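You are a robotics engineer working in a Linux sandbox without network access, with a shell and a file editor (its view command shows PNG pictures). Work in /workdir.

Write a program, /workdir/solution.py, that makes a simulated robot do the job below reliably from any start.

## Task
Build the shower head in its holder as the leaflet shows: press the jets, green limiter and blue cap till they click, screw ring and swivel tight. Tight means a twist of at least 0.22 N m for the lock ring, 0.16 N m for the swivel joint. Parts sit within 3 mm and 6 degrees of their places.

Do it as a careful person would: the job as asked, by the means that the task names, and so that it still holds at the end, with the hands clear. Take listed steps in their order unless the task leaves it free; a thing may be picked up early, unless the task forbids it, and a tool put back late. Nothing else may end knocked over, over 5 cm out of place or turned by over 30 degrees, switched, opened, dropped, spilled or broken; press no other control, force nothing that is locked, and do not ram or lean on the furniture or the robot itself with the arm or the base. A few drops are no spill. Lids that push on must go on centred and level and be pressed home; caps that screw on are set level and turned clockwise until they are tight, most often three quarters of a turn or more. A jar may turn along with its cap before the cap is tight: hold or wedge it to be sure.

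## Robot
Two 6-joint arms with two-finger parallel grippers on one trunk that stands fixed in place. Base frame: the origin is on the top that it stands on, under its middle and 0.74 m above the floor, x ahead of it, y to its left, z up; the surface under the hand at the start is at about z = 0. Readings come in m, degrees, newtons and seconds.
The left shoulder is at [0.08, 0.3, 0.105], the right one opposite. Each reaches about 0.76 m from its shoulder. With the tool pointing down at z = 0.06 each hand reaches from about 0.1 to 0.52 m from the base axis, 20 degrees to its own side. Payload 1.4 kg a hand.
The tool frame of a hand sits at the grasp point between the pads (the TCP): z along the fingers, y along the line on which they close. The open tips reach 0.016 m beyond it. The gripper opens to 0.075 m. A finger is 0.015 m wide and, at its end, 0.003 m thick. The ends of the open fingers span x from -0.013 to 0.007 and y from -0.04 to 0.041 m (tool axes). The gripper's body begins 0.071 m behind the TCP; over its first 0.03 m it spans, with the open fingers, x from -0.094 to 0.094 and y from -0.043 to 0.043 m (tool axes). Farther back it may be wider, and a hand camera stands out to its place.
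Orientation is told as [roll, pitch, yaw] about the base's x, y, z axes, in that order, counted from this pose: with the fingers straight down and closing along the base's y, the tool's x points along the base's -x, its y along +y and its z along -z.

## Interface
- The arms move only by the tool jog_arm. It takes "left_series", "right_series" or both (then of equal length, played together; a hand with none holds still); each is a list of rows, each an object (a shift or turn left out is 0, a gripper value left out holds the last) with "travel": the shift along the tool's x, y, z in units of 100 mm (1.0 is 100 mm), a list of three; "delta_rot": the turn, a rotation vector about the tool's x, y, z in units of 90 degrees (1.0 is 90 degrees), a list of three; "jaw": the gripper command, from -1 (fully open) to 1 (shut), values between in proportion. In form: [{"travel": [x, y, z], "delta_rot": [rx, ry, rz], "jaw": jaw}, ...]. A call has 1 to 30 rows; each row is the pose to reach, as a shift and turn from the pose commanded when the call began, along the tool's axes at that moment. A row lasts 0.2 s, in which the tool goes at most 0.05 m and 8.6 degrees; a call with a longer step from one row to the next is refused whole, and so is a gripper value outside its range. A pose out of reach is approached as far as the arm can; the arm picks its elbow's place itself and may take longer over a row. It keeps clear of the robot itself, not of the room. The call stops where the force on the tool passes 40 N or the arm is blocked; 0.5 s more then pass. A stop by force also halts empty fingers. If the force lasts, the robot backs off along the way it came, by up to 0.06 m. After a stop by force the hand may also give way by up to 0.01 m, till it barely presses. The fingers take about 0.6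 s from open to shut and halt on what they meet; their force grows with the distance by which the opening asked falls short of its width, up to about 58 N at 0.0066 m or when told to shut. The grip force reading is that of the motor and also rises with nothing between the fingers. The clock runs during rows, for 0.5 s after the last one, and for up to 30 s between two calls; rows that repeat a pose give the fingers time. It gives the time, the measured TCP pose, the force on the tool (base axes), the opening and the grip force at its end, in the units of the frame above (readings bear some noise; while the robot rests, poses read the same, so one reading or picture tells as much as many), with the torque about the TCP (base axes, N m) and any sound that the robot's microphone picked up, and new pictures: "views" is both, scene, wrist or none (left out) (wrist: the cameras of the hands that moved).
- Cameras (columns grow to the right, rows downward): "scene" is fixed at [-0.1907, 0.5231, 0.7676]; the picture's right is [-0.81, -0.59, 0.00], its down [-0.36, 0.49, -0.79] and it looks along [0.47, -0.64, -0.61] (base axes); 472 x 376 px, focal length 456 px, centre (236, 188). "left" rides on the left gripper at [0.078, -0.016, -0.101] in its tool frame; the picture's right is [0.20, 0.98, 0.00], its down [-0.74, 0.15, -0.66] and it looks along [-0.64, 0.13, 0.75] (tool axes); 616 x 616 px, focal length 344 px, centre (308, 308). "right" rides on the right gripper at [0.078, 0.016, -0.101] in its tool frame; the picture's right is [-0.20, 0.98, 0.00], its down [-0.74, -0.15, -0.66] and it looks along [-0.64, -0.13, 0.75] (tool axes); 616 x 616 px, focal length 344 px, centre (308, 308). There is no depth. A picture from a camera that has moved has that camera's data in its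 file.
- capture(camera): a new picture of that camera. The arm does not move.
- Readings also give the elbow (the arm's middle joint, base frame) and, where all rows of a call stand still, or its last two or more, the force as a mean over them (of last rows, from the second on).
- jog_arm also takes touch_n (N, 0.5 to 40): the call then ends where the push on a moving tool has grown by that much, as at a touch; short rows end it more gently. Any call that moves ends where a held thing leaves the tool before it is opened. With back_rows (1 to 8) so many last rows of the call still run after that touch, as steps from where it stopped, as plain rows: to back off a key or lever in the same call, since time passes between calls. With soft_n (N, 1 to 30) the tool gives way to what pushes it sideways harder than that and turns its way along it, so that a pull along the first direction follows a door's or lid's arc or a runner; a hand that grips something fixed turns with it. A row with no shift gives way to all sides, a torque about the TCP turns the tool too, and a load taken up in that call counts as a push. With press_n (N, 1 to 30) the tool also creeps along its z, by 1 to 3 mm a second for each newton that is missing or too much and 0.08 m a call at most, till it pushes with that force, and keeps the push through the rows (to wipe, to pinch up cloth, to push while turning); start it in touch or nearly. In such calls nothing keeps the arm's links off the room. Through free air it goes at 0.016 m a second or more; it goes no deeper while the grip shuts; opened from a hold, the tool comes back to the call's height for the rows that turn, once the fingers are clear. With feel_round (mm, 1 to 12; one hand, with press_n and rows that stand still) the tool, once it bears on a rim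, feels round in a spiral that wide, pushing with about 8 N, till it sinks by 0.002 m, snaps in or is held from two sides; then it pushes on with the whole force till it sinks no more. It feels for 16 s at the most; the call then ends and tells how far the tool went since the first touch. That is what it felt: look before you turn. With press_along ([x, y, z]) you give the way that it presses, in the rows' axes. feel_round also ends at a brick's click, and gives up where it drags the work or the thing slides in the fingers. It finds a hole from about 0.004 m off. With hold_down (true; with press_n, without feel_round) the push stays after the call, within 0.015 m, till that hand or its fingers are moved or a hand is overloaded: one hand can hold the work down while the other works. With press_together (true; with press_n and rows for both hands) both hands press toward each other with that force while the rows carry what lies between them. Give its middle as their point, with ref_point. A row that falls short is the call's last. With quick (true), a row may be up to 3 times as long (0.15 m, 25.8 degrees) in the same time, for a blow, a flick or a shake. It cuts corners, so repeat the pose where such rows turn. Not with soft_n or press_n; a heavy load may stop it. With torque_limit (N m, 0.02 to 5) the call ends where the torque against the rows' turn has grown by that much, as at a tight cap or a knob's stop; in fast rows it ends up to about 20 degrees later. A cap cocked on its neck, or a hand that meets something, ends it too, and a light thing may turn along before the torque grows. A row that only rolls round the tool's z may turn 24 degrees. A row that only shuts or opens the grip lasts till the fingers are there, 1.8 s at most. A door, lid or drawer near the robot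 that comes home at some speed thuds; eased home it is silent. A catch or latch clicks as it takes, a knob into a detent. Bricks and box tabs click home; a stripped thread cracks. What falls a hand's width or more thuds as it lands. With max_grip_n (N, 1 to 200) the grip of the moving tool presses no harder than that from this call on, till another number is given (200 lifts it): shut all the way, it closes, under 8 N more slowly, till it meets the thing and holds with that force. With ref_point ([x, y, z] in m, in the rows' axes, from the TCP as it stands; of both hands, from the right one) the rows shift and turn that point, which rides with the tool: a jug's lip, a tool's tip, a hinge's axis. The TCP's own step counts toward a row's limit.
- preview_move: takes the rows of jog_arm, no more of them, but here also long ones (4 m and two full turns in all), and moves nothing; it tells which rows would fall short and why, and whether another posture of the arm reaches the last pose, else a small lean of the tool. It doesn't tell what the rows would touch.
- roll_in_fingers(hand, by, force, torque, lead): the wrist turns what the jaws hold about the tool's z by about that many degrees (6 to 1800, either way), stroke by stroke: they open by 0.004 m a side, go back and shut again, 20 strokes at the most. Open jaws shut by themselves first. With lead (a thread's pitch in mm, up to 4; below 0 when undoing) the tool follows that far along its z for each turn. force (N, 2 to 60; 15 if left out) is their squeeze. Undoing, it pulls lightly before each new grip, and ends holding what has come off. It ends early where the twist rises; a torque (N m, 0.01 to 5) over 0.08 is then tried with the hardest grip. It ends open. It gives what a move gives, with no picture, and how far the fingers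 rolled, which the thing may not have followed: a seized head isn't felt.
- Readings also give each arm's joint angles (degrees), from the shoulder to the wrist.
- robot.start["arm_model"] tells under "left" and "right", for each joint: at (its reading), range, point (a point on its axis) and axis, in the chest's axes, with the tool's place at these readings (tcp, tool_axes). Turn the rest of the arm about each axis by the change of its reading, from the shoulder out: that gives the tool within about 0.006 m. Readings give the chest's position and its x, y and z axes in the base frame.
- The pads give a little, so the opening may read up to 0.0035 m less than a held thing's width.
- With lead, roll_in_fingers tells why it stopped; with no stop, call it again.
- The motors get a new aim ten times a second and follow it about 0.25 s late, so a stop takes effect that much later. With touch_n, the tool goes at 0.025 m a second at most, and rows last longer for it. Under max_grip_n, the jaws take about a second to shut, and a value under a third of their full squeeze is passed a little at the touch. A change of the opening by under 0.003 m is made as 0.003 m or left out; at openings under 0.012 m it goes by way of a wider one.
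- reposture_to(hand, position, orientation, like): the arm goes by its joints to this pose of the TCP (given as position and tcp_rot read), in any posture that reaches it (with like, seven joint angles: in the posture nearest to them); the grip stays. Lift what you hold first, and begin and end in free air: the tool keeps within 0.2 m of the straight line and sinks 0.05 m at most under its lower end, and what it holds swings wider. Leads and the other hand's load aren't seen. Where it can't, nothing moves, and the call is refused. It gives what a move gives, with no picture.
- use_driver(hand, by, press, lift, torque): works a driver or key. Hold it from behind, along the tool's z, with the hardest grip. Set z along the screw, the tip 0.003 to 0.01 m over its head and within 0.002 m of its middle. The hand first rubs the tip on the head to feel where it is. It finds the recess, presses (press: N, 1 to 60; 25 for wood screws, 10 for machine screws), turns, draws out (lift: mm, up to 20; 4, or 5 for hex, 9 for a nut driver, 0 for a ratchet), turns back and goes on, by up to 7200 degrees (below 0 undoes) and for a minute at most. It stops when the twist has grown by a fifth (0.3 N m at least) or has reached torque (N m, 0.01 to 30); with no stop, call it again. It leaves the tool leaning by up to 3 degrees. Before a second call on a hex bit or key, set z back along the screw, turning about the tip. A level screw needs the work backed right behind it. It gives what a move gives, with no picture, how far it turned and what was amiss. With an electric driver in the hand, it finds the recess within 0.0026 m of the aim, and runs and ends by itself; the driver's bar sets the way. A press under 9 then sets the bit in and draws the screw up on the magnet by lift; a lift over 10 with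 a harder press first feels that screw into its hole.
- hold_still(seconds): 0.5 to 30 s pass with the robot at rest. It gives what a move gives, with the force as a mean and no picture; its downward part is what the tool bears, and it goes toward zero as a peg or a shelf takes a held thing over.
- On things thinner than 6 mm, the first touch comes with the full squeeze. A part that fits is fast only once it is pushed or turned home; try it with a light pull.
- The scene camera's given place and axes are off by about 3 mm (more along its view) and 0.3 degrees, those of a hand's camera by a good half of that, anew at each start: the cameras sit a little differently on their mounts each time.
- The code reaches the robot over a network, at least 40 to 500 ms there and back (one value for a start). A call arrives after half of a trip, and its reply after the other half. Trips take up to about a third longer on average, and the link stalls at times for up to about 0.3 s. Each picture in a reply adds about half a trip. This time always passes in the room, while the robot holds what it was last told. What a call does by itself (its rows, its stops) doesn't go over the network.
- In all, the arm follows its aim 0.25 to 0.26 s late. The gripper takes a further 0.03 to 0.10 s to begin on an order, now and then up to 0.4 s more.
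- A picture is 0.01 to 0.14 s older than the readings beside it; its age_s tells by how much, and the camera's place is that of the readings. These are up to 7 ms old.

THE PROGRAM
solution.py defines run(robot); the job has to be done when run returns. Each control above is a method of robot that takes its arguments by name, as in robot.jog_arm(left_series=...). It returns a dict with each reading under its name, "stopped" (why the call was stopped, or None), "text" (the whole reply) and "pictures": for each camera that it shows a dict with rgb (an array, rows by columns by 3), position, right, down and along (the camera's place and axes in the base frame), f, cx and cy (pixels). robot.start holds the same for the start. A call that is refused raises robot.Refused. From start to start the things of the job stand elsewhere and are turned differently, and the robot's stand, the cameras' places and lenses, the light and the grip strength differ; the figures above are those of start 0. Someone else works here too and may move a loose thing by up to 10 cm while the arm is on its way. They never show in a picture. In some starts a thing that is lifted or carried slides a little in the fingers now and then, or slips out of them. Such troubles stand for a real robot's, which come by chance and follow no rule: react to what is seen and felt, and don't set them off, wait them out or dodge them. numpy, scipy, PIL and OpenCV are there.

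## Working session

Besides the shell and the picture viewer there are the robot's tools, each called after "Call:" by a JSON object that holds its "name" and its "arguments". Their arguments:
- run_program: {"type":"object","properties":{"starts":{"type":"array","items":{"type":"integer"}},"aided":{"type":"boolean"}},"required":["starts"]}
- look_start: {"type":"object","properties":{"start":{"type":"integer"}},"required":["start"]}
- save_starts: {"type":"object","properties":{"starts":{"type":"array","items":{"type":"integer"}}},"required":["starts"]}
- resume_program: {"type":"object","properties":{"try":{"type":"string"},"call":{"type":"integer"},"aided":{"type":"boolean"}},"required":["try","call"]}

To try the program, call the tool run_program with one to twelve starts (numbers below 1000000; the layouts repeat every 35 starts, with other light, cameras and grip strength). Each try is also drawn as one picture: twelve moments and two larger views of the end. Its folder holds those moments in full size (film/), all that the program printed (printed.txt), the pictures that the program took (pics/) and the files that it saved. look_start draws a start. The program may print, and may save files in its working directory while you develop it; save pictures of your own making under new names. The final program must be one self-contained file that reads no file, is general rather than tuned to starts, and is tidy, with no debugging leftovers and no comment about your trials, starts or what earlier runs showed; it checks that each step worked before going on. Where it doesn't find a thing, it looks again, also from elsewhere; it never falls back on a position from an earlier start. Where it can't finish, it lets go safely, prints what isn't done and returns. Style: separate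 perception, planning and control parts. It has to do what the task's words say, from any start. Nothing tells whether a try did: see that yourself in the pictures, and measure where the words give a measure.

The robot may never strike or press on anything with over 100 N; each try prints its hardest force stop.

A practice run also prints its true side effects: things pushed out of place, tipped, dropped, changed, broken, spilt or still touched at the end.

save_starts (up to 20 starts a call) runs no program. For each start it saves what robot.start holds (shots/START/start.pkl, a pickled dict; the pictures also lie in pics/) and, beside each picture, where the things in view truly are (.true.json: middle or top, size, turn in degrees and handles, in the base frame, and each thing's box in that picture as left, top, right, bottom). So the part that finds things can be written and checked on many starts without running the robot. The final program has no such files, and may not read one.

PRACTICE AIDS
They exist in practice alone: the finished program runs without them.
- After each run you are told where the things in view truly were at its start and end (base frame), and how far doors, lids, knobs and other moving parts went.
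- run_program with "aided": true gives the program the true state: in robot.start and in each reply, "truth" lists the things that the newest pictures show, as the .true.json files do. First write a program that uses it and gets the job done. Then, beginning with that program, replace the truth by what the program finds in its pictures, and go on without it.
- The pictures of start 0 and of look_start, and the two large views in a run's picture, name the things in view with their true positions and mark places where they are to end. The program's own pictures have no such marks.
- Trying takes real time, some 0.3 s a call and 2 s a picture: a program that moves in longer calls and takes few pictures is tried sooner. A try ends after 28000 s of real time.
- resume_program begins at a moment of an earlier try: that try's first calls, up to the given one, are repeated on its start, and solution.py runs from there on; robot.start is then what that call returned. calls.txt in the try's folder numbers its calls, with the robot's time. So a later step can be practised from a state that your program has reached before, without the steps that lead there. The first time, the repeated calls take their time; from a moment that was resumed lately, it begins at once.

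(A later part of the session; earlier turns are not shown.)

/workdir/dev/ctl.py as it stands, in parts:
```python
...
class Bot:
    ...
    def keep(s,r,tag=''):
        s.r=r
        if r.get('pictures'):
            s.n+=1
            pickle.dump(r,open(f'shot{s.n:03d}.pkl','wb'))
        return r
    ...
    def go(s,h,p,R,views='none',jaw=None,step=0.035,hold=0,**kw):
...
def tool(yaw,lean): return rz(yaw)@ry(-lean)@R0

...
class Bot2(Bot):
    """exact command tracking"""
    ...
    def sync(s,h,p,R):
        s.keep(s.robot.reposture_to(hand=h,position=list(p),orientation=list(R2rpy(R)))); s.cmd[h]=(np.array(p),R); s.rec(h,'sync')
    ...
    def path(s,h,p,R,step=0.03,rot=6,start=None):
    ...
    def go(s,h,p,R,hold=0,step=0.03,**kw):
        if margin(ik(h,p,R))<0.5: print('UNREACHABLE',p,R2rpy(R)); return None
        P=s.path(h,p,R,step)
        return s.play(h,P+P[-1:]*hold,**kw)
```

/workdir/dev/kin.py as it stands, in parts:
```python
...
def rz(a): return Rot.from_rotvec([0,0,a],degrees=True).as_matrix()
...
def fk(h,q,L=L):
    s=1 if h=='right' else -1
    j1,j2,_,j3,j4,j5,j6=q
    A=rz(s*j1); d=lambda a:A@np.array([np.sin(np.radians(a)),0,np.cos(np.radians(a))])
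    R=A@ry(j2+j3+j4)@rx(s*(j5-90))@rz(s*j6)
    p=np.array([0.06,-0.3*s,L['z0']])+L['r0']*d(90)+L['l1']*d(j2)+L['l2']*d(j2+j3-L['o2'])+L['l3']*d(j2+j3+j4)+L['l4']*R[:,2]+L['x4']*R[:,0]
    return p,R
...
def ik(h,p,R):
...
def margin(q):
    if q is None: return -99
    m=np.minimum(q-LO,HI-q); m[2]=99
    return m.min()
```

View /workdir/tmp/a.png

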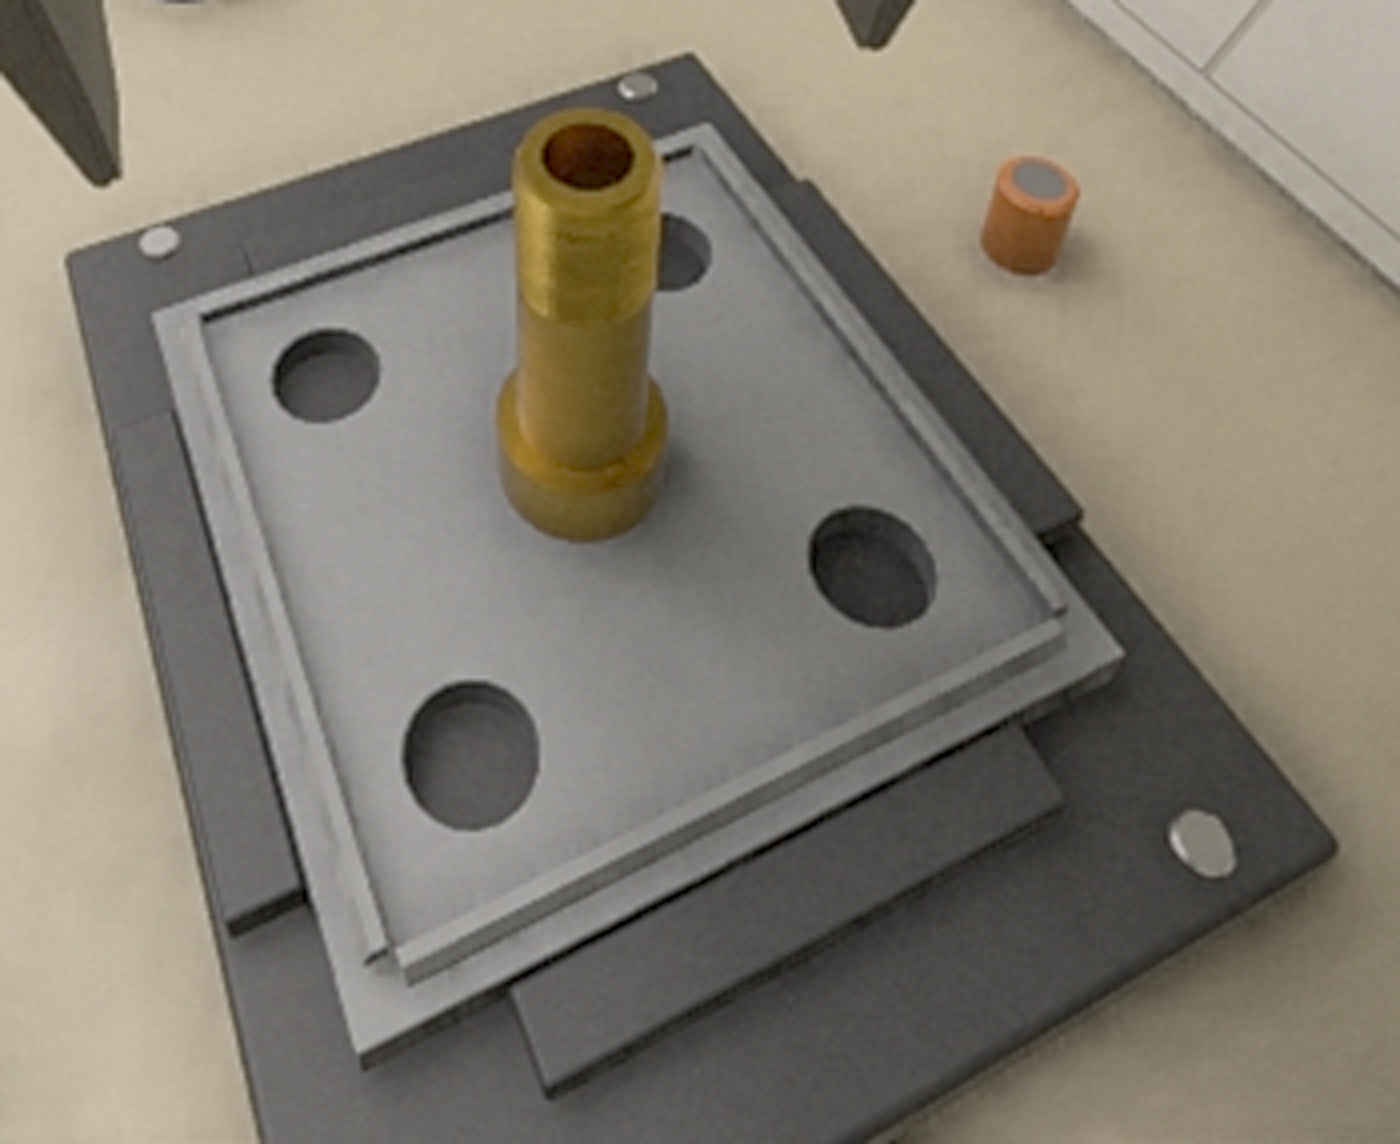

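```bash
cd /workdir/dev; python3 - <<'E'
import pickle,numpy as np,cv2
from kin import *
np.set_printoptions(suppress=True,linewidth=200,precision=2)
c=pickle.load(open(f'../runs/006_start9/shot005.pkl','rb'))['pictures']['right']
Z=lambda p:(np.array(p,float)+0.5)/4-0.5+[190,330]
K=np.array([[343.9,0,307.5],[0,343.9,307.5],[0,0,1]])
img=Z([(152,315),(710,123),(1125,655),(360,1055)])
obj=np.array([[-60,60,0],[60,60,0],[60,-60,0],[-60,-60,0]],float)
ok,rv,tv=cv2.solvePnP(obj,img,K,None,flags=cv2.SOLVEPNP_IPPE); rv,tv=cv2.solvePnPRefineLM(obj,img,K,None,rv,tv)
R=cv2.Rodrigues(rv)[0].T; p=(-R@tv).ravel()
print(cv2.projectPoints(obj,rv,tv,K,None)[0][:,0]-img)
Rr=np.stack([-c['right'],-c['down'],c['along']],1)
print('pnp',p,'read',(c['position']-[0.31,-0.058,0])*1000, Rot.from_matrix(R@Rr.T).as_rotvec(degrees=True))
def ray(u): return R@np.append((Z(u)-307.5)/343.9,1)
def on(u,z): d=ray(u); return p+d*(z-p[2])/d[2]
for u in [(326,376),(872,567),(471,755),(402,755),(540,755)]: print('hole',on(u,0))
for z in(-6,-8,-10,-12):
  print(z,[on(u,z) for u in [(158,241),(637,86),(1202,843),(67,258),(692,54),(1338,848)]])
for z in(-1,-2,-3,-4):
  print('stop',z,[on(u,z) for u in [(510,985),(548,1085),(1063,795),(228,918),(1083,512),(806,181)]])
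for z in(2,3,4):
  print('rim',z,[on(u,z) for u in [(203,317),(695,147),(408,968),(1062,630),(397,950)]])
def axis(u):
    d=ray(u); t=-(p[:2]@d[:2])/(d[:2]@d[:2]); return p+d*t
print('stem top',axis((588,156)), 'sh',axis((582,425)))
z=axis((588,156))[2]; print([on(u,z) for u in [(542,156),(634,156),(524,156),(652,156)]])
E
```

```text
[[ 0.3  -0.2 ]
 [-0.19  0.1 ]
 [-0.01 -0.13]
 [-0.08  0.18]]
pnp [ -60.61 -115.61  213.43] read [ -54.8 -116.4  231.5] [-0.53 -0.78 -0.5 ]
hole [-34.24  33.9    0.  ]
hole [ 33.84 -34.09   0.  ]
hole [-34.36 -34.09   0.  ]
hole [-43.4  -30.18   0.  ]
hole [-25.34 -37.99   0.  ]
-6 [array([-55.24,  82.47,  -6.  ]), array([54.58, 81.88, -6.  ]), array([ 54.61, -82.1 ,  -6.  ]), array([-73.13,  85.75,  -6.  ]), array([71.19, 85.98, -6.  ]), array([ 71.02, -89.82,  -6.  ])]
-8 [array([-55.19,  84.27,  -8.  ]), array([55.63, 83.68, -8.  ]), array([ 55.66, -81.8 ,  -8.  ]), array([-73.25,  87.58,  -8.  ]), array([72.39, 87.82, -8.  ]), array([ 72.22, -89.59,  -8.  ])]
-10 [array([-55.15,  86.08, -10.  ]), array([ 56.68,  85.48, -10.  ]), array([ 56.71, -81.49, -10.  ]), array([-73.36,  89.42, -10.  ]), array([ 73.59,  89.65, -10.  ]), array([ 73.42, -89.35, -10.  ])]
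-12 [array([-55.1 ,  87.88, -12.  ]), array([ 57.73,  87.28, -12.  ]), array([ 57.76, -81.19, -12.  ]), array([-73.48,  91.25, -12.  ]), array([ 74.79,  91.49, -12.  ]), array([ 74.62, -89.12, -12.  ])]
stop -1 [array([-40.02, -60.51,  -1.  ]), array([-39.8 , -71.41,  -1.  ]), array([ 39.06, -70.96,  -1.  ]), array([-71.39, -39.21,  -1.  ]), array([ 70.76, -39.74,  -1.  ]), array([70.11, 38.53, -1.  ])]
stop -2 [array([-39.92, -60.26,  -2.  ]), array([-39.71, -71.2 ,  -2.  ]), array([ 39.52, -70.75,  -2.  ]), array([-71.44, -38.85,  -2.  ]), array([ 71.37, -39.39,  -2.  ]), array([70.72, 39.25, -2.  ])]
stop -3 [array([-39.83, -60.  ,  -3.  ]), array([-39.61, -71.  ,  -3.  ]), array([ 39.99, -70.54,  -3.  ]), array([-71.49, -38.5 ,  -3.  ]), array([ 71.98, -39.04,  -3.  ]), array([71.33, 39.97, -3.  ])]
stop -4 [array([-39.73, -59.74,  -4.  ]), array([-39.51, -70.79,  -4.  ]), array([ 40.45, -70.33,  -4.  ]), array([-71.54, -38.14,  -4.  ]), array([ 72.59, -38.68,  -4.  ]), array([71.94, 40.69, -4.  ])]
rim 2 [array([-51.6 ,  53.92,   2.  ]), array([52.73, 53.69,  2.  ]), array([-51.49, -54.58,   2.  ]), array([ 52.97, -54.09,   2.  ]), array([-52.12, -52.25,   2.  ])]
rim 3 [array([-51.65,  53.11,   3.  ]), array([52.19, 52.89,  3.  ]), array([-51.54, -54.87,   3.  ]), array([ 52.43, -54.38,   3.  ]), array([-52.16, -52.55,   3.  ])]
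rim 4 [array([-51.69,  52.31,   4.  ]), array([51.65, 52.09,  4.  ]), array([-51.58, -55.16,   4.  ]), array([ 51.89, -54.67,   4.  ]), array([-52.2 , -52.84,   4.  ])]
stem top [-0.18  0.09 74.6 ] sh [-0.07  0.04 11.39]
[array([-5.87,  2.68, 74.6 ]), array([ 5.49, -2.48, 74.6 ]), array([-8.1 ,  3.69, 74.6 ]), array([ 7.7 , -3.48, 74.6 ])]
```

```bash
cd /workdir/dev; cat > vis.py <<'E'
import numpy as np, cv2
from scipy.spatial.transform import Rotation as Rot
def frame(R=np.eye(3),p=(0,0,0)):
    T=np.eye(4); T[:3,:3]=R; T[:3,3]=p; return T
def inv(T): return frame(T[:3,:3].T,-T[:3,:3].T@T[:3,3])
def apply(T,P): return np.asarray(P)@T[:3,:3].T+T[:3,3]
def twist(x): return frame(Rot.from_rotvec(x[3:]).as_matrix(),x[:3])
def untwist(T): return np.r_[T[:3,3],Rot.from_matrix(T[:3,:3]).as_rotvec()]
class View:
    def __init__(s,pic):
        s.rgb=np.ascontiguousarray(pic['rgb']); s.f=float(pic['f']); s.c=np.array([pic['cx'],pic['cy']])-0.5
        R=Rot.from_matrix(np.stack([pic['right'],pic['down'],pic['along']],1)).as_matrix()
        s.told=frame(R,pic['position'])
        s.lab=cv2.cvtColor(s.rgb.astype(np.float32)/255,cv2.COLOR_RGB2Lab)
        s.size=np.array(s.rgb.shape[1::-1])
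    def pix(s,X): return X[...,:2]/np.maximum(X[...,2:],1e-3)*s.f+s.c
    def ray(s,uv):
        uv=np.asarray(uv,float); return np.concatenate([(uv-s.c)/s.f,np.ones(uv.shape[:-1]+(1,))],-1)
def box(lo,hi):
    return np.vstack([np.eye(3),-np.eye(3)]),np.r_[hi,-np.array(lo)]
def frustum(r0,z0,r1,z1,c=(0,0),n=24,phase=0.,inner=True):
    a=np.arange(n)*2*np.pi/n+phase; k=np.cos(np.pi/n) if inner else 1
    sl=(r1-r0)*k/(z1-z0)
    A=np.c_[np.cos(a),np.sin(a),np.full(n,-sl)]; b=r0*k-sl*z0+A[:,0]*c[0]+A[:,1]*c[1]
    m=np.hypot(1,sl)
    return np.vstack([A/m,[0,0,1],[0,0,-1]]),np.r_[b/m,z1,-z0]
def blocked(P,eye,solids,grow=-1e-4):
    out=np.zeros(len(P),bool); D=eye-P
    for A,b in solids:
        num=b+grow-P@A.T; den=D@A.T
        t=num/np.where(np.abs(den)<1e-12,1e-12,den)
        out|=np.where(den<0,t,0).max(1).clip(0)<np.where(den>=0,t,1).min(1).clip(max=1)
    return out
class Body:
    """edges: ('circle',c,r,pol,w) ('line',a,b,out,pol,w) ('limb',r0,z0,r1,z1,pol,w)"""
    def __init__(s,edges,solids): s.edges=edges; s.solids=solids
    def sample(s,eye):
        P,T,O,pol,W,I=[],[],[],[],[],[]
        for i,e in enumerate(s.edges):
            if e[0]=='circle':
                _,c,r,n,pl,w=e; a=(np.arange(n)+.5)*2*np.pi/n
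                o=np.c_[np.cos(a),np.sin(a),0*a]; p=np.array(c)+r*o; t=np.c_[-o[:,1],o[:,0],0*a]
            elif e[0]=='line':
                _,a,b,o,n,pl,w=e; a=np.array(a);b=np.array(b)
                p=a+(b-a)*((np.arange(n)+.5)/n)[:,None]; t=np.tile((b-a)/np.linalg.norm(b-a),(n,1)); o=np.tile(np.array(o,float),(n,1))
            else:
                _,r0,z0,r1,z1,n,pl,w=e
                sl=(r1-r0)/(z1-z0); d=np.hypot(*eye[:2]); k=(r0+sl*(eye[2]-z0))/max(d,1e-6)
                if abs(k)>0.98: w=0; k=np.clip(k,-.98,.98)
                a=np.repeat(np.arctan2(eye[1],eye[0])+np.arccos(k)*np.array([1,-1]),n); u=np.tile((np.arange(n)+.5)/n,2)
                o=np.c_[np.cos(a),np.sin(a),0*a]; p=o*(r0+(r1-r0)*u)[:,None]; p[:,2]=z0+(z1-z0)*u
                t=(o*sl+[0,0,1])/np.hypot(1,sl)
            P.append(p);T.append(t);O.append(o);pol.append(np.full(len(p),pl));W.append(np.full(len(p),float(w)));I.append(np.full(len(p),i))
        return [np.concatenate(x) for x in (P,T,O,pol,W,I)]
def normals(v,T,P,Tn,O):
    X=apply(T,P); uv=v.pix(X); R=T[:3,:3]
    t=v.pix(X+1e-4*Tn@R.T)-uv; o=v.pix(X+1e-4*O@R.T)-uv
    n=np.c_[t[:,1],-t[:,0]]; n/=np.linalg.norm(n,axis=1,keepdims=True)+1e-12
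    n*=np.where((n*o).sum(1)<0,-1,1)[:,None]
    return X,uv,n
def strength(v,uv,n,pol,reach):
    t=np.arange(-reach-1,reach+1.01,0.5); tan=np.c_[-n[:,1],n[:,0]]
    prof=0
    for k in(-1,0,1):
        q=(uv[:,None]+t[None,:,None]*n[:,None]+k*tan[:,None]).astype(np.float32)
        prof=prof+cv2.remap(v.lab,q[...,0],q[...,1],cv2.INTER_LINEAR,borderMode=cv2.BORDER_REPLICATE)/3
    g=(prof[:,3:-1]-prof[:,1:-3])*.5+(prof[:,4:]-prof[:,:-4])*.25
    S=np.where(pol[:,None]==0,np.linalg.norm(g*[1,1.3,1.3],axis=2),np.maximum(g[...,0]*pol[:,None],0))
    return t[2:-2],S
def peaks(t,S,sigma):
    ok=(S[:,1:-1]>=S[:,:-2])&(S[:,1:-1]>S[:,2:])
    sc=np.where(ok,np.sqrt(S[:,1:-1])*np.exp(-.5*(t[1:-1]/sigma)**2),0)
    k=sc.argmax(1)+1; i=np.arange(len(S)); a,b,c=S[i,k-1],S[i,k],S[i,k+1]
    off=t[k]+0.5*np.clip(.5*(a-c)/np.minimum(a-2*b+c,-1e-6),-.5,.5)
    return off,np.where(sc.max(1)>0,b,0)
def measure(v,body,T,reach,mask=None,others=()):
    eye=inv(T)[:3,3]; P,Tn,O,pol,W,I=body.sample(eye)
    X,uv,n=normals(v,T,P,Tn,O)
    ok=(W>0)&(X[:,2]>0.02)&(uv>3).all(1)&(uv<v.size-4).all(1)
    ok[ok]=~blocked(P[ok],eye,body.solids)
    for b2,T2 in others:
        ok[ok]=~blocked(apply(inv(T2),X[ok]),inv(T2)[:3,3],b2.solids,grow=0.001)
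    if mask is not None: ok[ok]=~mask[uv[ok,1].round().astype(int),uv[ok,0].round().astype(int)]
    idx=np.flatnonzero(ok)
    if not len(idx): return None
    t,S=strength(v,uv[idx],n[idx],pol[idx],reach)
    off,st=peaks(t,S,reach*0.7)
    return dict(idx=idx,P=P[idx],X=X[idx],uv=uv[idx],n=n[idx],off=off,st=st,w=W[idx]*st**2/(st**2+9),I=I[idx],t=t,S=S,W=W[idx])
def jac(v,T,m):
    X=m['X']; n=m['n']
    g=np.c_[n,-(n*X[:,:2]).sum(1)/X[:,2]]*v.f/X[:,2:]; g=g@T[:3,:3]
    return np.c_[g,np.cross(m['P'],g)]
def fit(v,body,T,reaches=(10,6,4,2.5,2),mask=None,sd=(.01,.01,.01,.1,.1,.1),others=()):
    T0=T; Pr=np.diag(1/np.array(sd)**2)
    for reach in reaches:
        m=measure(v,body,T,reach,mask,others)
        if m is None: return T,None
        J=jac(v,T,m); e=untwist(inv(T0)@T); x=np.zeros(6)
        for s in np.geomspace(reach*0.7,max(reach*0.15,0.4),8):
            r=m['off']-J@x; w=m['w']/(1+(r/s)**2)**2/max(s,1)**2
            H=J.T@(J*w[:,None])+Pr; x=np.linalg.solve(H,J.T@(w*m['off'])-Pr@e)
        T=T@twist(x)
    m['r']=m['off']-J@x; m['H']=H; m['good']=float((m['w']*(np.abs(m['r'])<1)).sum()/m['W'].sum())
    return T,m
def coarse(v,body,T,span,mask=None,step=2):
    """best picture shift (as a turn of the camera)"""
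    m=measure(v,body,T,2,mask); t,S=strength(v,m['uv'],m['n'],body.sample(inv(T)[:3,3])[3][m['idx']],span*1.42+2)
    S=cv2.GaussianBlur(S/(S+6),(0,0),sigmaX=3,sigmaY=0.01)
    g=np.arange(-span,span+.1,step); D=np.stack(np.meshgrid(g,g),-1).reshape(-1,2)
    k=np.rint((D@m['n'].T-t[0])*2).astype(int)
    d=D[(S[np.arange(len(S))[None],k]@m['W']).argmax()]
    a=v.ray(m['uv'].mean(0)); b=v.ray(m['uv'].mean(0)+d)
    return frame(Rot.align_vectors([b],[a])[0].as_matrix())@T
def draw(v,ms,sc=3,crop=None,gamma=0.7):
    im=cv2.resize((255*(v.rgb[:,:,::-1]/255.)**gamma).astype(np.uint8),None,fx=sc,fy=sc,interpolation=cv2.INTER_CUBIC)
    for m in ms:
        if m is None: continue
        r=m.get('r',m['off'])
        for uv,n,o,rr,st in zip(m['uv'],m['n'],m['off'],r,m['st']):
            q=(uv+n*(o-rr)+.5)*sc-.5
            cv2.circle(im,tuple(np.rint(q*4).astype(int)),4,(0,255,0) if abs(rr)<.7 and st>2 else (0,0,255),-1,cv2.LINE_AA,2)
    if crop=='auto':
        u=np.vstack([m['uv'] for m in ms if m is not None]); lo=np.maximum(u.min(0)-12,0)*sc; hi=(u.max(0)+12)*sc
        im=im[int(lo[1]):int(hi[1]),int(lo[0]):int(hi[0])]
    elif crop is not None: im=im[int(crop[1]*sc):int(crop[3]*sc),int(crop[0]*sc):int(crop[2]*sc)]
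    return np.ascontiguousarray(im[::-1,::-1])
def tile(ims,cols,size=None):
    if size: ims=[cv2.resize(i,None,fx=size/max(i.shape[:2]),fy=size/max(i.shape[:2]),interpolation=cv2.INTER_AREA) for i in ims]
    H=max(i.shape[0] for i in ims);W=max(i.shape[1] for i in ims)
    ims=[np.pad(i,((0,H-i.shape[0]),(0,W-i.shape[1]),(0,0))) for i in ims]
    while len(ims)%cols: ims.append(ims[0]*0)
    return np.vstack([np.hstack(ims[i:i+cols]) for i in range(0,len(ims),cols)])
def bundle(make,dims,free,views,Ts,masks,rounds=3,reach=2.5,sd=(.01,.01,.01,.1,.1,.1),others=None,dsd=3e-3):
    """fit dimensions and poses"""
    dims=dict(dims); T0=list(Ts); Ts=list(Ts); Pr=np.diag(1/np.array(sd)**2)
    for it in range(rounds):
        body=make(dims); pert=[make({**dims,k:dims[k]+1e-5}) for k in free]; D=[]
        for i,v in enumerate(views):
            m=measure(v,body,Ts[i],reach,masks[i],others[i] if others else ()); J=jac(v,Ts[i],m); eye=inv(Ts[i])[:3,3]
            Jd=np.stack([((b.sample(eye)[0][m['idx']]-m['P'])*J[:,:3]).sum(1)/1e-5 for b in pert],1)
            D.append((m,J,Jd,untwist(inv(T0[i])@Ts[i])))
        xs=[np.zeros(6) for _ in views]; d=np.zeros(len(free))
        for s in np.geomspace(reach*.7,.4,8):
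            A=np.eye(len(free))/dsd**2; g=np.zeros(len(free)); keep=[]
            for (m,J,Jd,e),x in zip(D,xs):
                r=m['off']-J@x-Jd@d; w=m['w']/(1+(r/s)**2)**2
                Hi=np.linalg.inv(J.T@(J*w[:,None])+Pr); B=J.T@(Jd*w[:,None]); gp=J.T@(w*m['off'])-Pr@e
                A+=Jd.T@(Jd*w[:,None])-B.T@Hi@B; g+=Jd.T@(w*m['off'])-B.T@Hi@gp; keep.append((Hi,B,gp))
            d=np.linalg.solve(A,g); xs=[Hi@(gp-B@d) for Hi,B,gp in keep]
        for k,dd in zip(free,d): dims[k]+=dd
        Ts=[T@twist(x) for T,x in zip(Ts,xs)]
    ms=[]
    for (m,J,Jd,e),x in zip(D,xs): m['r']=m['off']-J@x-Jd@d; ms.append(m)
    return dims,Ts,ms,np.sqrt(np.diag(np.linalg.inv(A)))
E
cat > holder_fit.py <<'E'
import pickle,numpy as np,cv2
from kin import *
from vis import *
np.set_printoptions(suppress=True,linewidth=200,precision=2)
d0=dict(zp=20,hp=60,hc=34,hr=9.8,bx=73.4,by=89.4,zb=10,ox=56,oy=83.5,oz=11,orr=4,zs=94,rb=6.2,rt=8.8,rs=10.5,rs2=10.3,zt=70,rc=14,zc=32,z0=0,bx0=73.4,by0=89.4,zp0=12)
d0={k:v/1000 for k,v in d0.items()}
def make(d):
    g=type('D',(),d); E=[]
    for sx,sy in((1,1),(1,-1),(-1,1),(-1,-1)):
        E.append(('circle',(sx*g.hc,sy*g.hc,g.zp),g.hr,24,1,1))
        E.append(('circle',(sx*g.ox,sy*g.oy,g.oz),g.orr,10,-1,.5))
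    for s in(1,-1):
        E.append(('line',(s*g.hp,-g.hp,g.zp),(s*g.hp,g.hp,g.zp),(s,0,0),30,-1,1))
        E.append(('line',(-g.hp,s*g.hp,g.zp),(g.hp,s*g.hp,g.zp),(0,s,0),30,-1,1))
        for z,x,y,nm in((g.zb,g.bx,g.by,0),(g.z0,g.bx0,g.by0,1)):
            E.append(('line',(s*x,-y*.97,z),(s*x,y*.97,z),(s,0,0),40,1,1))
            E.append(('line',(-x*.97,s*y,z),(x*.97,s*y,z),(0,s,0),36,1,1))
    E+=[('circle',(0,0,g.zs),g.rb,24,0,1),('circle',(0,0,g.zs),g.rt,24,0,.5),('limb',g.rs,g.zt,g.rs,g.zs-.003,8,0,1),('limb',g.rs2,g.zc,g.rs2,g.zt,10,0,1),
        ('circle',(0,0,g.zp),g.rc,30,0,1),('circle',(0,0,g.zc),g.rc,30,0,1),('limb',g.rc,g.zp,g.rc,g.zc,4,0,1)]
    S=[box((-g.bx0,-g.by0,0),(g.bx0,g.by0,g.zb)),box((-g.hp,-g.hp,g.zb),(g.hp,g.hp,g.zp)),box((-.072,-.04,g.zb),(.072,.04,.017)),box((-.04,-.072,g.zb),(.04,.072,.017)),
       frustum(g.rc,g.zp,g.rc,g.zc),frustum(g.rs2,g.zc,g.rs2,g.zs-.002)]
    class B(Body):
        def sample(s,eye):
            o=Body.sample(s,eye); P,T,O,pol,W,I=o
            near=((eye-P)*O).sum(1)>0
            W[np.isin(I,[10,11,16,17])&near]=0
            return o
    return B(E,S)
if __name__=='__main__':
    L=[e for e in pickle.load(open('../runs/006_start9/log.pkl','rb'))]
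    H=frame(np.eye(3),(0.31,-0.058,0)); views=[];Ts=[];masks=[];es=[]; seen=0
    for e in L:
        if e['n']==seen or e['tag']=='jaw': seen=e['n']; continue
        seen=e['n']
        v=View(pickle.load(open(f"../runs/006_start9/shot{e['n']:03d}.pkl",'rb'))['pictures'][e['h']])
        mask=np.zeros((616,616),bool); mask[232:]=True
        T=inv(v.told)@H; b=make(d0)
        T=coarse(v,b,T,40,mask); T,m=fit(v,b,T,mask=mask)
        views.append(v);Ts.append(T);masks.append(mask);es.append(e)
    free=[k for k in d0 if k not in('hp','zs','zt','zp0')]
    d,Ts,ms,sd=bundle(make,d0,free,views,Ts,masks,rounds=5)
    print({k:round(d[k]*1000,2) for k in free}); print(sd*1000)
    out=[]
    for v,T,m,e in zip(views,Ts,ms,es):
        C=H@inv(T); print(e['n'],e['h'],(C[:3,3]-v.told[:3,3])*1000,Rot.from_matrix(C[:3,:3]@v.told[:3,:3].T).as_rotvec(degrees=True),round(np.mean(abs(m['r'])<.7),2),len(m['r']))
        out.append((e,C,v.told))
    pickle.dump(out,open('../tmp/pnp9.pkl','wb'))
    cv2.imwrite('../tmp/a.png',tile([draw(views[i],[ms[i]],crop='auto') for i in(4,7)],2,900))
E
python3 holder_fit.py
```

```text
{'zp': np.float64(19.88), 'hc': np.float64(33.94), 'hr': np.float64(9.76), 'bx': np.float64(73.7), 'by': np.float64(89.71), 'zb': np.float64(10.46), 'ox': np.float64(54.98), 'oy': np.float64(81.95), 'oz': np.float64(13.37), 'orr': np.float64(4.02), 'rb': np.float64(6.32), 'rt': np.float64(9.16), 'rs': np.float64(10.05), 'rs2': np.float64(10.05), 'rc': np.float64(13.83), 'zc': np.float64(33.57), 'z0': np.float64(1.35), 'bx0': np.float64(73.69), 'by0': np.float64(89.63)}
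[0.1  0.01 0.01 0.05 0.04 0.15 0.08 0.08 0.18 0.05 0.02 0.04 0.02 0.03 0.02 0.12 0.64 0.09 0.12]
1 right [-4.31  1.41  0.06] [-0.43 -0.61 -0.44] 0.95 232
2 right [-5.22  3.45  0.02] [-0.28 -0.56  0.04] 0.95 329
3 right [-5.38  0.27  0.38] [-0.49 -0.79 -0.47] 0.97 343
4 right [-5.14  3.72 -0.54] [-0.25 -0.68  0.02] 0.94 392
5 right [-5.76  0.23  0.24] [-0.33 -0.91 -0.44] 0.95 343
6 right [-6.05  1.66  0.81] [-0.43 -0.73 -0.13] 0.94 399
7 right [-5.21  2.39 -0.13] [-0.26 -0.67 -0.31] 0.96 446
8 right [-6.19  1.53  0.68] [-0.48 -0.77 -0.14] 0.94 299
9 right [-3.33  4.51 -0.73] [-0.27 -0.59  0.01] 0.95 227
10 right [-1.37  3.19 -0.59] [-0.26 -0.62 -0.27] 0.97 394
11 right [-6.09  1.63  0.32] [-0.23 -0.85 -0.11] 0.89 315
12 right [-4.92  3.55 -0.02] [-0.3  -0.57  0.01] 0.94 311
13 right [-3.1   4.19 -0.71] [-0.27 -0.63  0.03] 0.95 405
14 right [-5.25  1.63  0.28] [-0.46 -0.7  -0.45] 0.95 375
15 right [-5.27  3.64 -1.03] [-0.23 -0.89 -0.02] 0.95 369
16 right [-5.67  0.73  0.66] [-0.53 -0.8  -0.46] 0.95 348
17 right [-1.58  3.49 -1.3 ] [-0.36 -0.65 -0.24] 0.97 354
18 right [-4.69 -0.63  0.7 ] [-0.54 -0.81 -0.38] 0.95 347
19 right [-6.57  1.82  0.17] [-0.25 -0.75  0.  ] 0.96 344
20 right [-5.45  3.67 -0.26] [-0.35 -0.52  0.05] 0.93 292
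21 right [-6.1   1.31  0.81] [-0.4  -0.86 -0.29] 0.96 423
22 right [-5.27  0.21  0.47] [-0.53 -0.85 -0.35] 0.95 336
23 right [-4.77  3.73 -0.8 ] [-0.39 -0.47  0.06] 0.94 280
24 right [-5.39  0.04  1.11] [-0.55 -0.8  -0.41] 0.97 321
25 right [-5.38  3.52 -0.28] [-0.28 -0.71  0.02] 0.96 415
26 right [-5.14  0.37  0.51] [-0.55 -0.81 -0.42] 0.96 345
27 right [-5.92  2.8   0.  ] [-0.26 -0.74 -0.06] 0.95 394
28 right [-4.52  2.03 -0.01] [-0.26 -0.65 -0.28] 0.98 360
29 right [-4.62  1.97  0.06] [-0.26 -0.72 -0.31] 0.96 385
30 right [-5.65  2.91 -0.04] [-0.34 -0.75 -0.09] 0.98 362
31 right [-4.84  2.3  -0.17] [-0.27 -0.75 -0.31] 0.96 410
32 right [-4.76  1.62 -0.07] [-0.26 -0.74 -0.28] 0.98 357
38 left [-0.8  -3.46 -5.48] [-0.59 -0.47 -0.09] 0.88 332
39 left [-0.53 -3.09 -5.48] [-0.62 -0.18 -0.75] 0.9 392
40 left [ 0.55 -2.23 -5.44] [-0.45 -0.14 -0.69] 0.86 237
41 left [ 5.18  1.5  -1.06] [-1.98  1.91 -0.26] 0.49 336
42 left [-1.26 -1.97 -4.59] [-0.63  0.03 -0.48] 0.88 327
43 left [-0.89 -3.78 -6.23] [-0.49 -0.42 -0.04] 0.9 353
44 left [ 0.17 -3.56 -5.56] [-0.45 -0.33 -0.34] 0.9 382
45 left [ 0.27 -2.79 -5.8 ] [-0.61 -0.25 -0.37] 0.89 396
46 left [-0.6  -4.14 -6.  ] [-0.49 -0.27 -0.45] 0.87 407
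47 left [-0.38 -4.17 -5.28] [-0.45 -0.37 -0.2 ] 0.89 246
48 left [-1.2  -3.54 -4.82] [-0.33  0.03 -0.74] 0.92 363
49 left [-1.91 -4.76 -5.55] [-0.52 -0.4  -0.45] 0.89 291
```

View /workdir/tmp/a.png

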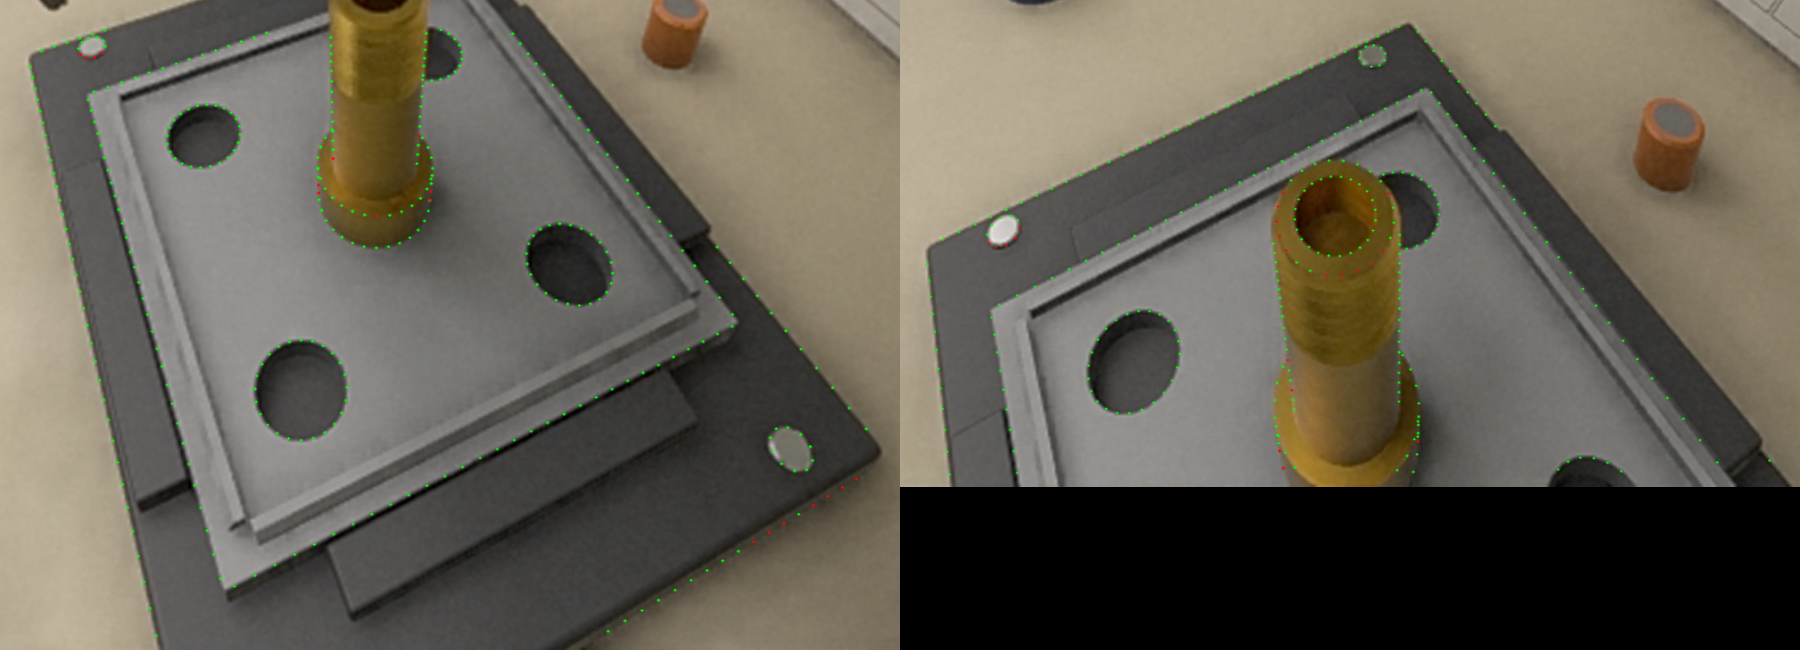

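```bash
cd /workdir/dev; cat > errfit.py <<'E'
import pickle,numpy as np,json,sys
from kin import *
from vis import *
from scipy.optimize import least_squares
np.set_printoptions(suppress=True,linewidth=200,precision=2)
D=pickle.load(open('../tmp/pnp9.pkl','rb')); I=[0,1,3,4,5,6]
for h in('right','left'):
  E=[d for d in D if d[0]['h']==h and d[0]['n']!=41]
  def res(x,useb):
    o=[]
    for e,C,told in E:
        q=ik(h,*e['meas']); sg=np.clip((ik(h,*e['cmd'])-q)[I]/np.array([.15,.4,.4,.3,.25,.25]),-1,1)
        q2=q.copy(); q2[I]+=x[:6]-useb*x[6:12]*sg
        p,R=fk(h,q);p2,R2=fk(h,q2)
        P=frame(R2,p2)@inv(frame(R,p))@told@twist(np.r_[x[12:15]/1000,np.radians(x[15:18])])
        Hh=frame(np.eye(3),(0.31,-0.058,0))
        d=untwist(inv(Hh)@P@inv(C)@Hh)
        o.append(np.r_[d[:3]*1000-x[18:21],np.degrees(d[3:])*4])
    return np.r_[np.ravel(o),x[:12]*.3,x[12:15]/5,x[15:18]*2,x[18:21]]
  for u in(0,1):
    r=least_squares(res,np.zeros(21),args=(u,)); e=r.fun[:6*len(E)].reshape(-1,6)
    print(h,u,'off',r.x[:6],'back',r.x[6:12],'cam',r.x[12:18],r.x[18:],'rms',e.std(0)/[1,1,1,4,4,4])
  if h=='right': print(e/[1,1,1,4,4,4])
for s in range(35):
    d=pickle.load(open(f'../shots/{s}/start.pkl','rb'));o=[]
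    for c in('left','right'):
        v=View(d['pictures'][c])
        for t in json.load(open(f'../shots/{s}/pics/000_{c}.true.json'))['things']:
            if 'box' in t and t['size'][0]<0.04 and min(t['box'])>0 and max(t['box'])<616:
                b=np.array(t['box']); o.append((c[0],*((b[:2]+b[2:])/2-.5-v.pix(apply(inv(v.told),t['centre']))).round().astype(int).tolist()))
    print(s,o[:1],o[-1:],end='; ')
E
python3 errfit.py
```

```text
right 0 off [ 0.28 -0.21  0.53 -0.65  0.69  0.33] back [-0.  0.  0.  0.  0.  0.] cam [ 2.61  0.76 -2.68  0.08 -0.09 -0.12] [ 1.77 -0.39  0.59] rms [0.74 0.9  0.42 0.13 0.07 0.19]
right 1 off [ 0.45 -0.18  0.44 -0.47  0.75  0.5 ] back [0.16 0.03 0.03 0.03 0.14 0.05] cam [ 2.3   0.63 -1.82 -0.07 -0.07 -0.11] [1.51 0.21 0.47] rms [0.35 0.33 0.4  0.1  0.06 0.09]
[[-0.45  0.49 -0.13  0.05 -0.05 -0.15]
 [ 0.61 -0.21 -0.37  0.06 -0.02 -0.21]
 [ 0.14  0.31  0.62  0.13 -0.02  0.04]
 [ 0.02 -0.13  0.19 -0.07 -0.03  0.12]
 [ 0.03 -0.58  0.06 -0.11  0.14  0.03]
 [ 0.31 -0.1  -0.61  0.04  0.04 -0.02]
 [ 0.52 -0.11 -0.13  0.04  0.02  0.02]
 [-0.34  0.39  0.07  0.1   0.05 -0.04]
 [ 0.88 -0.29 -0.16 -0.05 -0.01 -0.03]
 [ 0.12  0.12 -0.18 -0.02 -0.    0.06]
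 [ 0.4  -0.35 -0.06 -0.22 -0.04  0.13]
 [-0.01  0.31 -0.26 -0.06  0.   -0.02]
 [-0.2   0.14 -0.04 -0.11  0.03  0.09]
 [ 0.39 -0.2  -0.19  0.04  0.02 -0.1 ]
 [-0.62 -0.05  0.14 -0.14  0.21  0.17]
 [ 0.4  -0.16  0.24  0.1   0.03  0.04]
 [ 0.02 -0.08  0.35  0.03  0.05  0.05]
 [-0.06  0.22  1.15  0.2  -0.03  0.15]
 [ 0.1   0.03  0.45  0.01  0.07  0.14]
 [ 0.19  0.54 -0.05  0.15 -0.03 -0.11]
 [ 0.25 -0.27  0.18  0.01  0.    0.13]
 [-0.11  0.28  0.74  0.1   0.02  0.08]
 [ 0.33  0.87  0.4   0.15 -0.14 -0.15]
 [ 0.16  0.12  0.31  0.16  0.02  0.  ]
 [-0.1  -0.08 -0.2  -0.03  0.07  0.06]
 [-0.45  0.2   0.5   0.12  0.05 -0.02]
 [-0.29 -0.16 -0.48 -0.06  0.13 -0.04]
 [-0.23 -0.1  -0.36 -0.01  0.05 -0.02]
 [-0.63 -0.06 -0.54  0.    0.12  0.  ]
 [ 0.42 -0.65 -0.43 -0.12 -0.01 -0.06]
 [ 0.01 -0.48 -0.34 -0.02  0.07 -0.02]
 [-0.3   0.26 -0.41 -0.08  0.06  0.02]]
left 0 off [ 0.25  0.02  0.28 -1.01 -0.36 -0.13] back [ 0. -0. -0.  0. -0.  0.] cam [-0.01 -2.66  1.72  0.23  0.14  0.13] [ 0.49 -0.02  0.18] rms [0.86 0.62 0.24 0.09 0.05 0.22]
left 1 off [ 0.31 -0.09  0.59 -1.13 -0.32 -0.08] back [0.16 0.03 0.07 0.07 0.11 0.12] cam [ 0.09 -1.94  1.93  0.12  0.12  0.11] [ 0.3  -0.14  0.22] rms [0.36 0.33 0.18 0.08 0.06 0.12]
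0 [('l', -20, -26)] [('r', -14, -7)]; 1 [('l', 6, 4)] [('r', 6, 3)]; 2 [('l', 6, 3)] [('l', 6, 3)]; 3 [('l', -10, -10)] [('r', 3, 20)]; 4 [('l', -4, -4)] [('r', -2, -14)]; 5 [('l', 2, 14)] [('l', 5, 12)]; 6 [('l', 4, 1)] [('l', 4, 1)]; 7 [('l', -2, 11)] [('l', -2, 11)]; 8 [('l', -10, 2)] [('r', -5, 15)]; 9 [('l', 8, -5)] [('r', -3, -2)]; 10 [('r', 3, 0)] [('r', 3, 0)]; 11 [('l', 22, 7)] [('r', 1, -7)]; 12 [('r', -9, -4)] [('r', 5, 1)]; 13 [('r', -4, -5)] [('r', -4, -5)]; 14 [('l', -1, -14)] [('r', 5, -6)]; 15 [('r', 5, -11)] [('r', 4, 4)]; 16 [('l', -7, -14)] [('l', 5, -9)]; 17 [('l', -11, 13)] [('r', -7, -4)]; 18 [('r', -8, -5)] [('r', -14, -9)]; 19 [('l', 5, 7)] [('l', 1, 16)]; 20 [('r', 3, 12)] [('r', 3, -1)]; 21 [('r', -2, 4)] [('r', -1, 5)]; 22 [('r', 16, -2)] [('r', 16, -2)]; 23 [('l', 9, 2)] [('r', 15, -8)]; 24 [('r', 2, -17)] [('r', 2, -17)]; 25 [('r', 4, -10)] [('r', -9, 2)]; 26 [] []; 27 [('l', 2, 2)] [('r', 6, -17)]; 28 [('r', 13, -6)] [('r', 13, -6)]; 29 [('r', 6, -15)] [('r', 6, -15)]; 30 [('l', -2, 2)] [('l', -2, 2)]; 31 [] []; 32 [('l', 6, -16)] [('l', -3, -11)]; 33 [('l', 20, 30)] [('l', 4, 15)]; 34 [('l', 6, -1)] [('r', -6, 13)]; 
```

```bash
cd /workdir; cat > solution.py <<'E'
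import sys; sys.path.insert(0,'/workdir/dev')
from ctl import *
def run(robot):
    b=Bot2(robot); rng=np.random.default_rng(2)
    T={t['name']:np.array(t['centre']) for t in robot.start['truth']}
    c=T['shower face plate']
    for h,N in (('right',30),('left',20)):
        s=1 if h=='right' else -1
        b.sync(h,[0.36,-0.29*s,0.16],tool(0,10))
        az=np.degrees(np.arctan2(c[1]+0.3*s,c[0]-0.06))
        k=0
        for tries in range(5000):
            if k>=N: break
            yaw=az+rng.uniform(-100,100); lean=rng.uniform(-10,35); z=rng.uniform(0.135,0.25)
            back=(z+0.1)*np.tan(np.radians(lean+rng.uniform(18,35)))-0.1
            p=np.array([c[0],c[1],z])+rz(yaw)@[-back,rng.uniform(-0.06,0.06),0]
            if margin(ik(h,p,tool(yaw,lean)))<3 or p[0]>0.42 or np.hypot(p[0],p[1])<0.22 or np.hypot(p[0]-0.06,p[1]+0.3*s)<0.18 or p[1]*s>0.08: continue
            if (p+rz(yaw)@[-0.12,0,0])[0]>0.45 or np.linalg.norm((p+rz(yaw)@[-0.12,0,0])[:2])<0.15: continue
            k+=1
            b.go(h,p,tool(yaw,lean),views='wrist',hold=1,tag='view',quiet=True)
        b.go(h,[0.3,-0.42*s,0.15],tool(0,10))
        for j in (-1,-0.5,0.0,0.25,0.5,0.75):
            b.go(h,[0.3,-0.42*s,0.15],tool(0,10),jaw=j,hold=3,views='wrist',tag='jaw',quiet=True)
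        b.go(h,[0.3,-0.42*s,0.15],tool(0,10),jaw=-1,hold=3)
E
```

```text
(no output)
```

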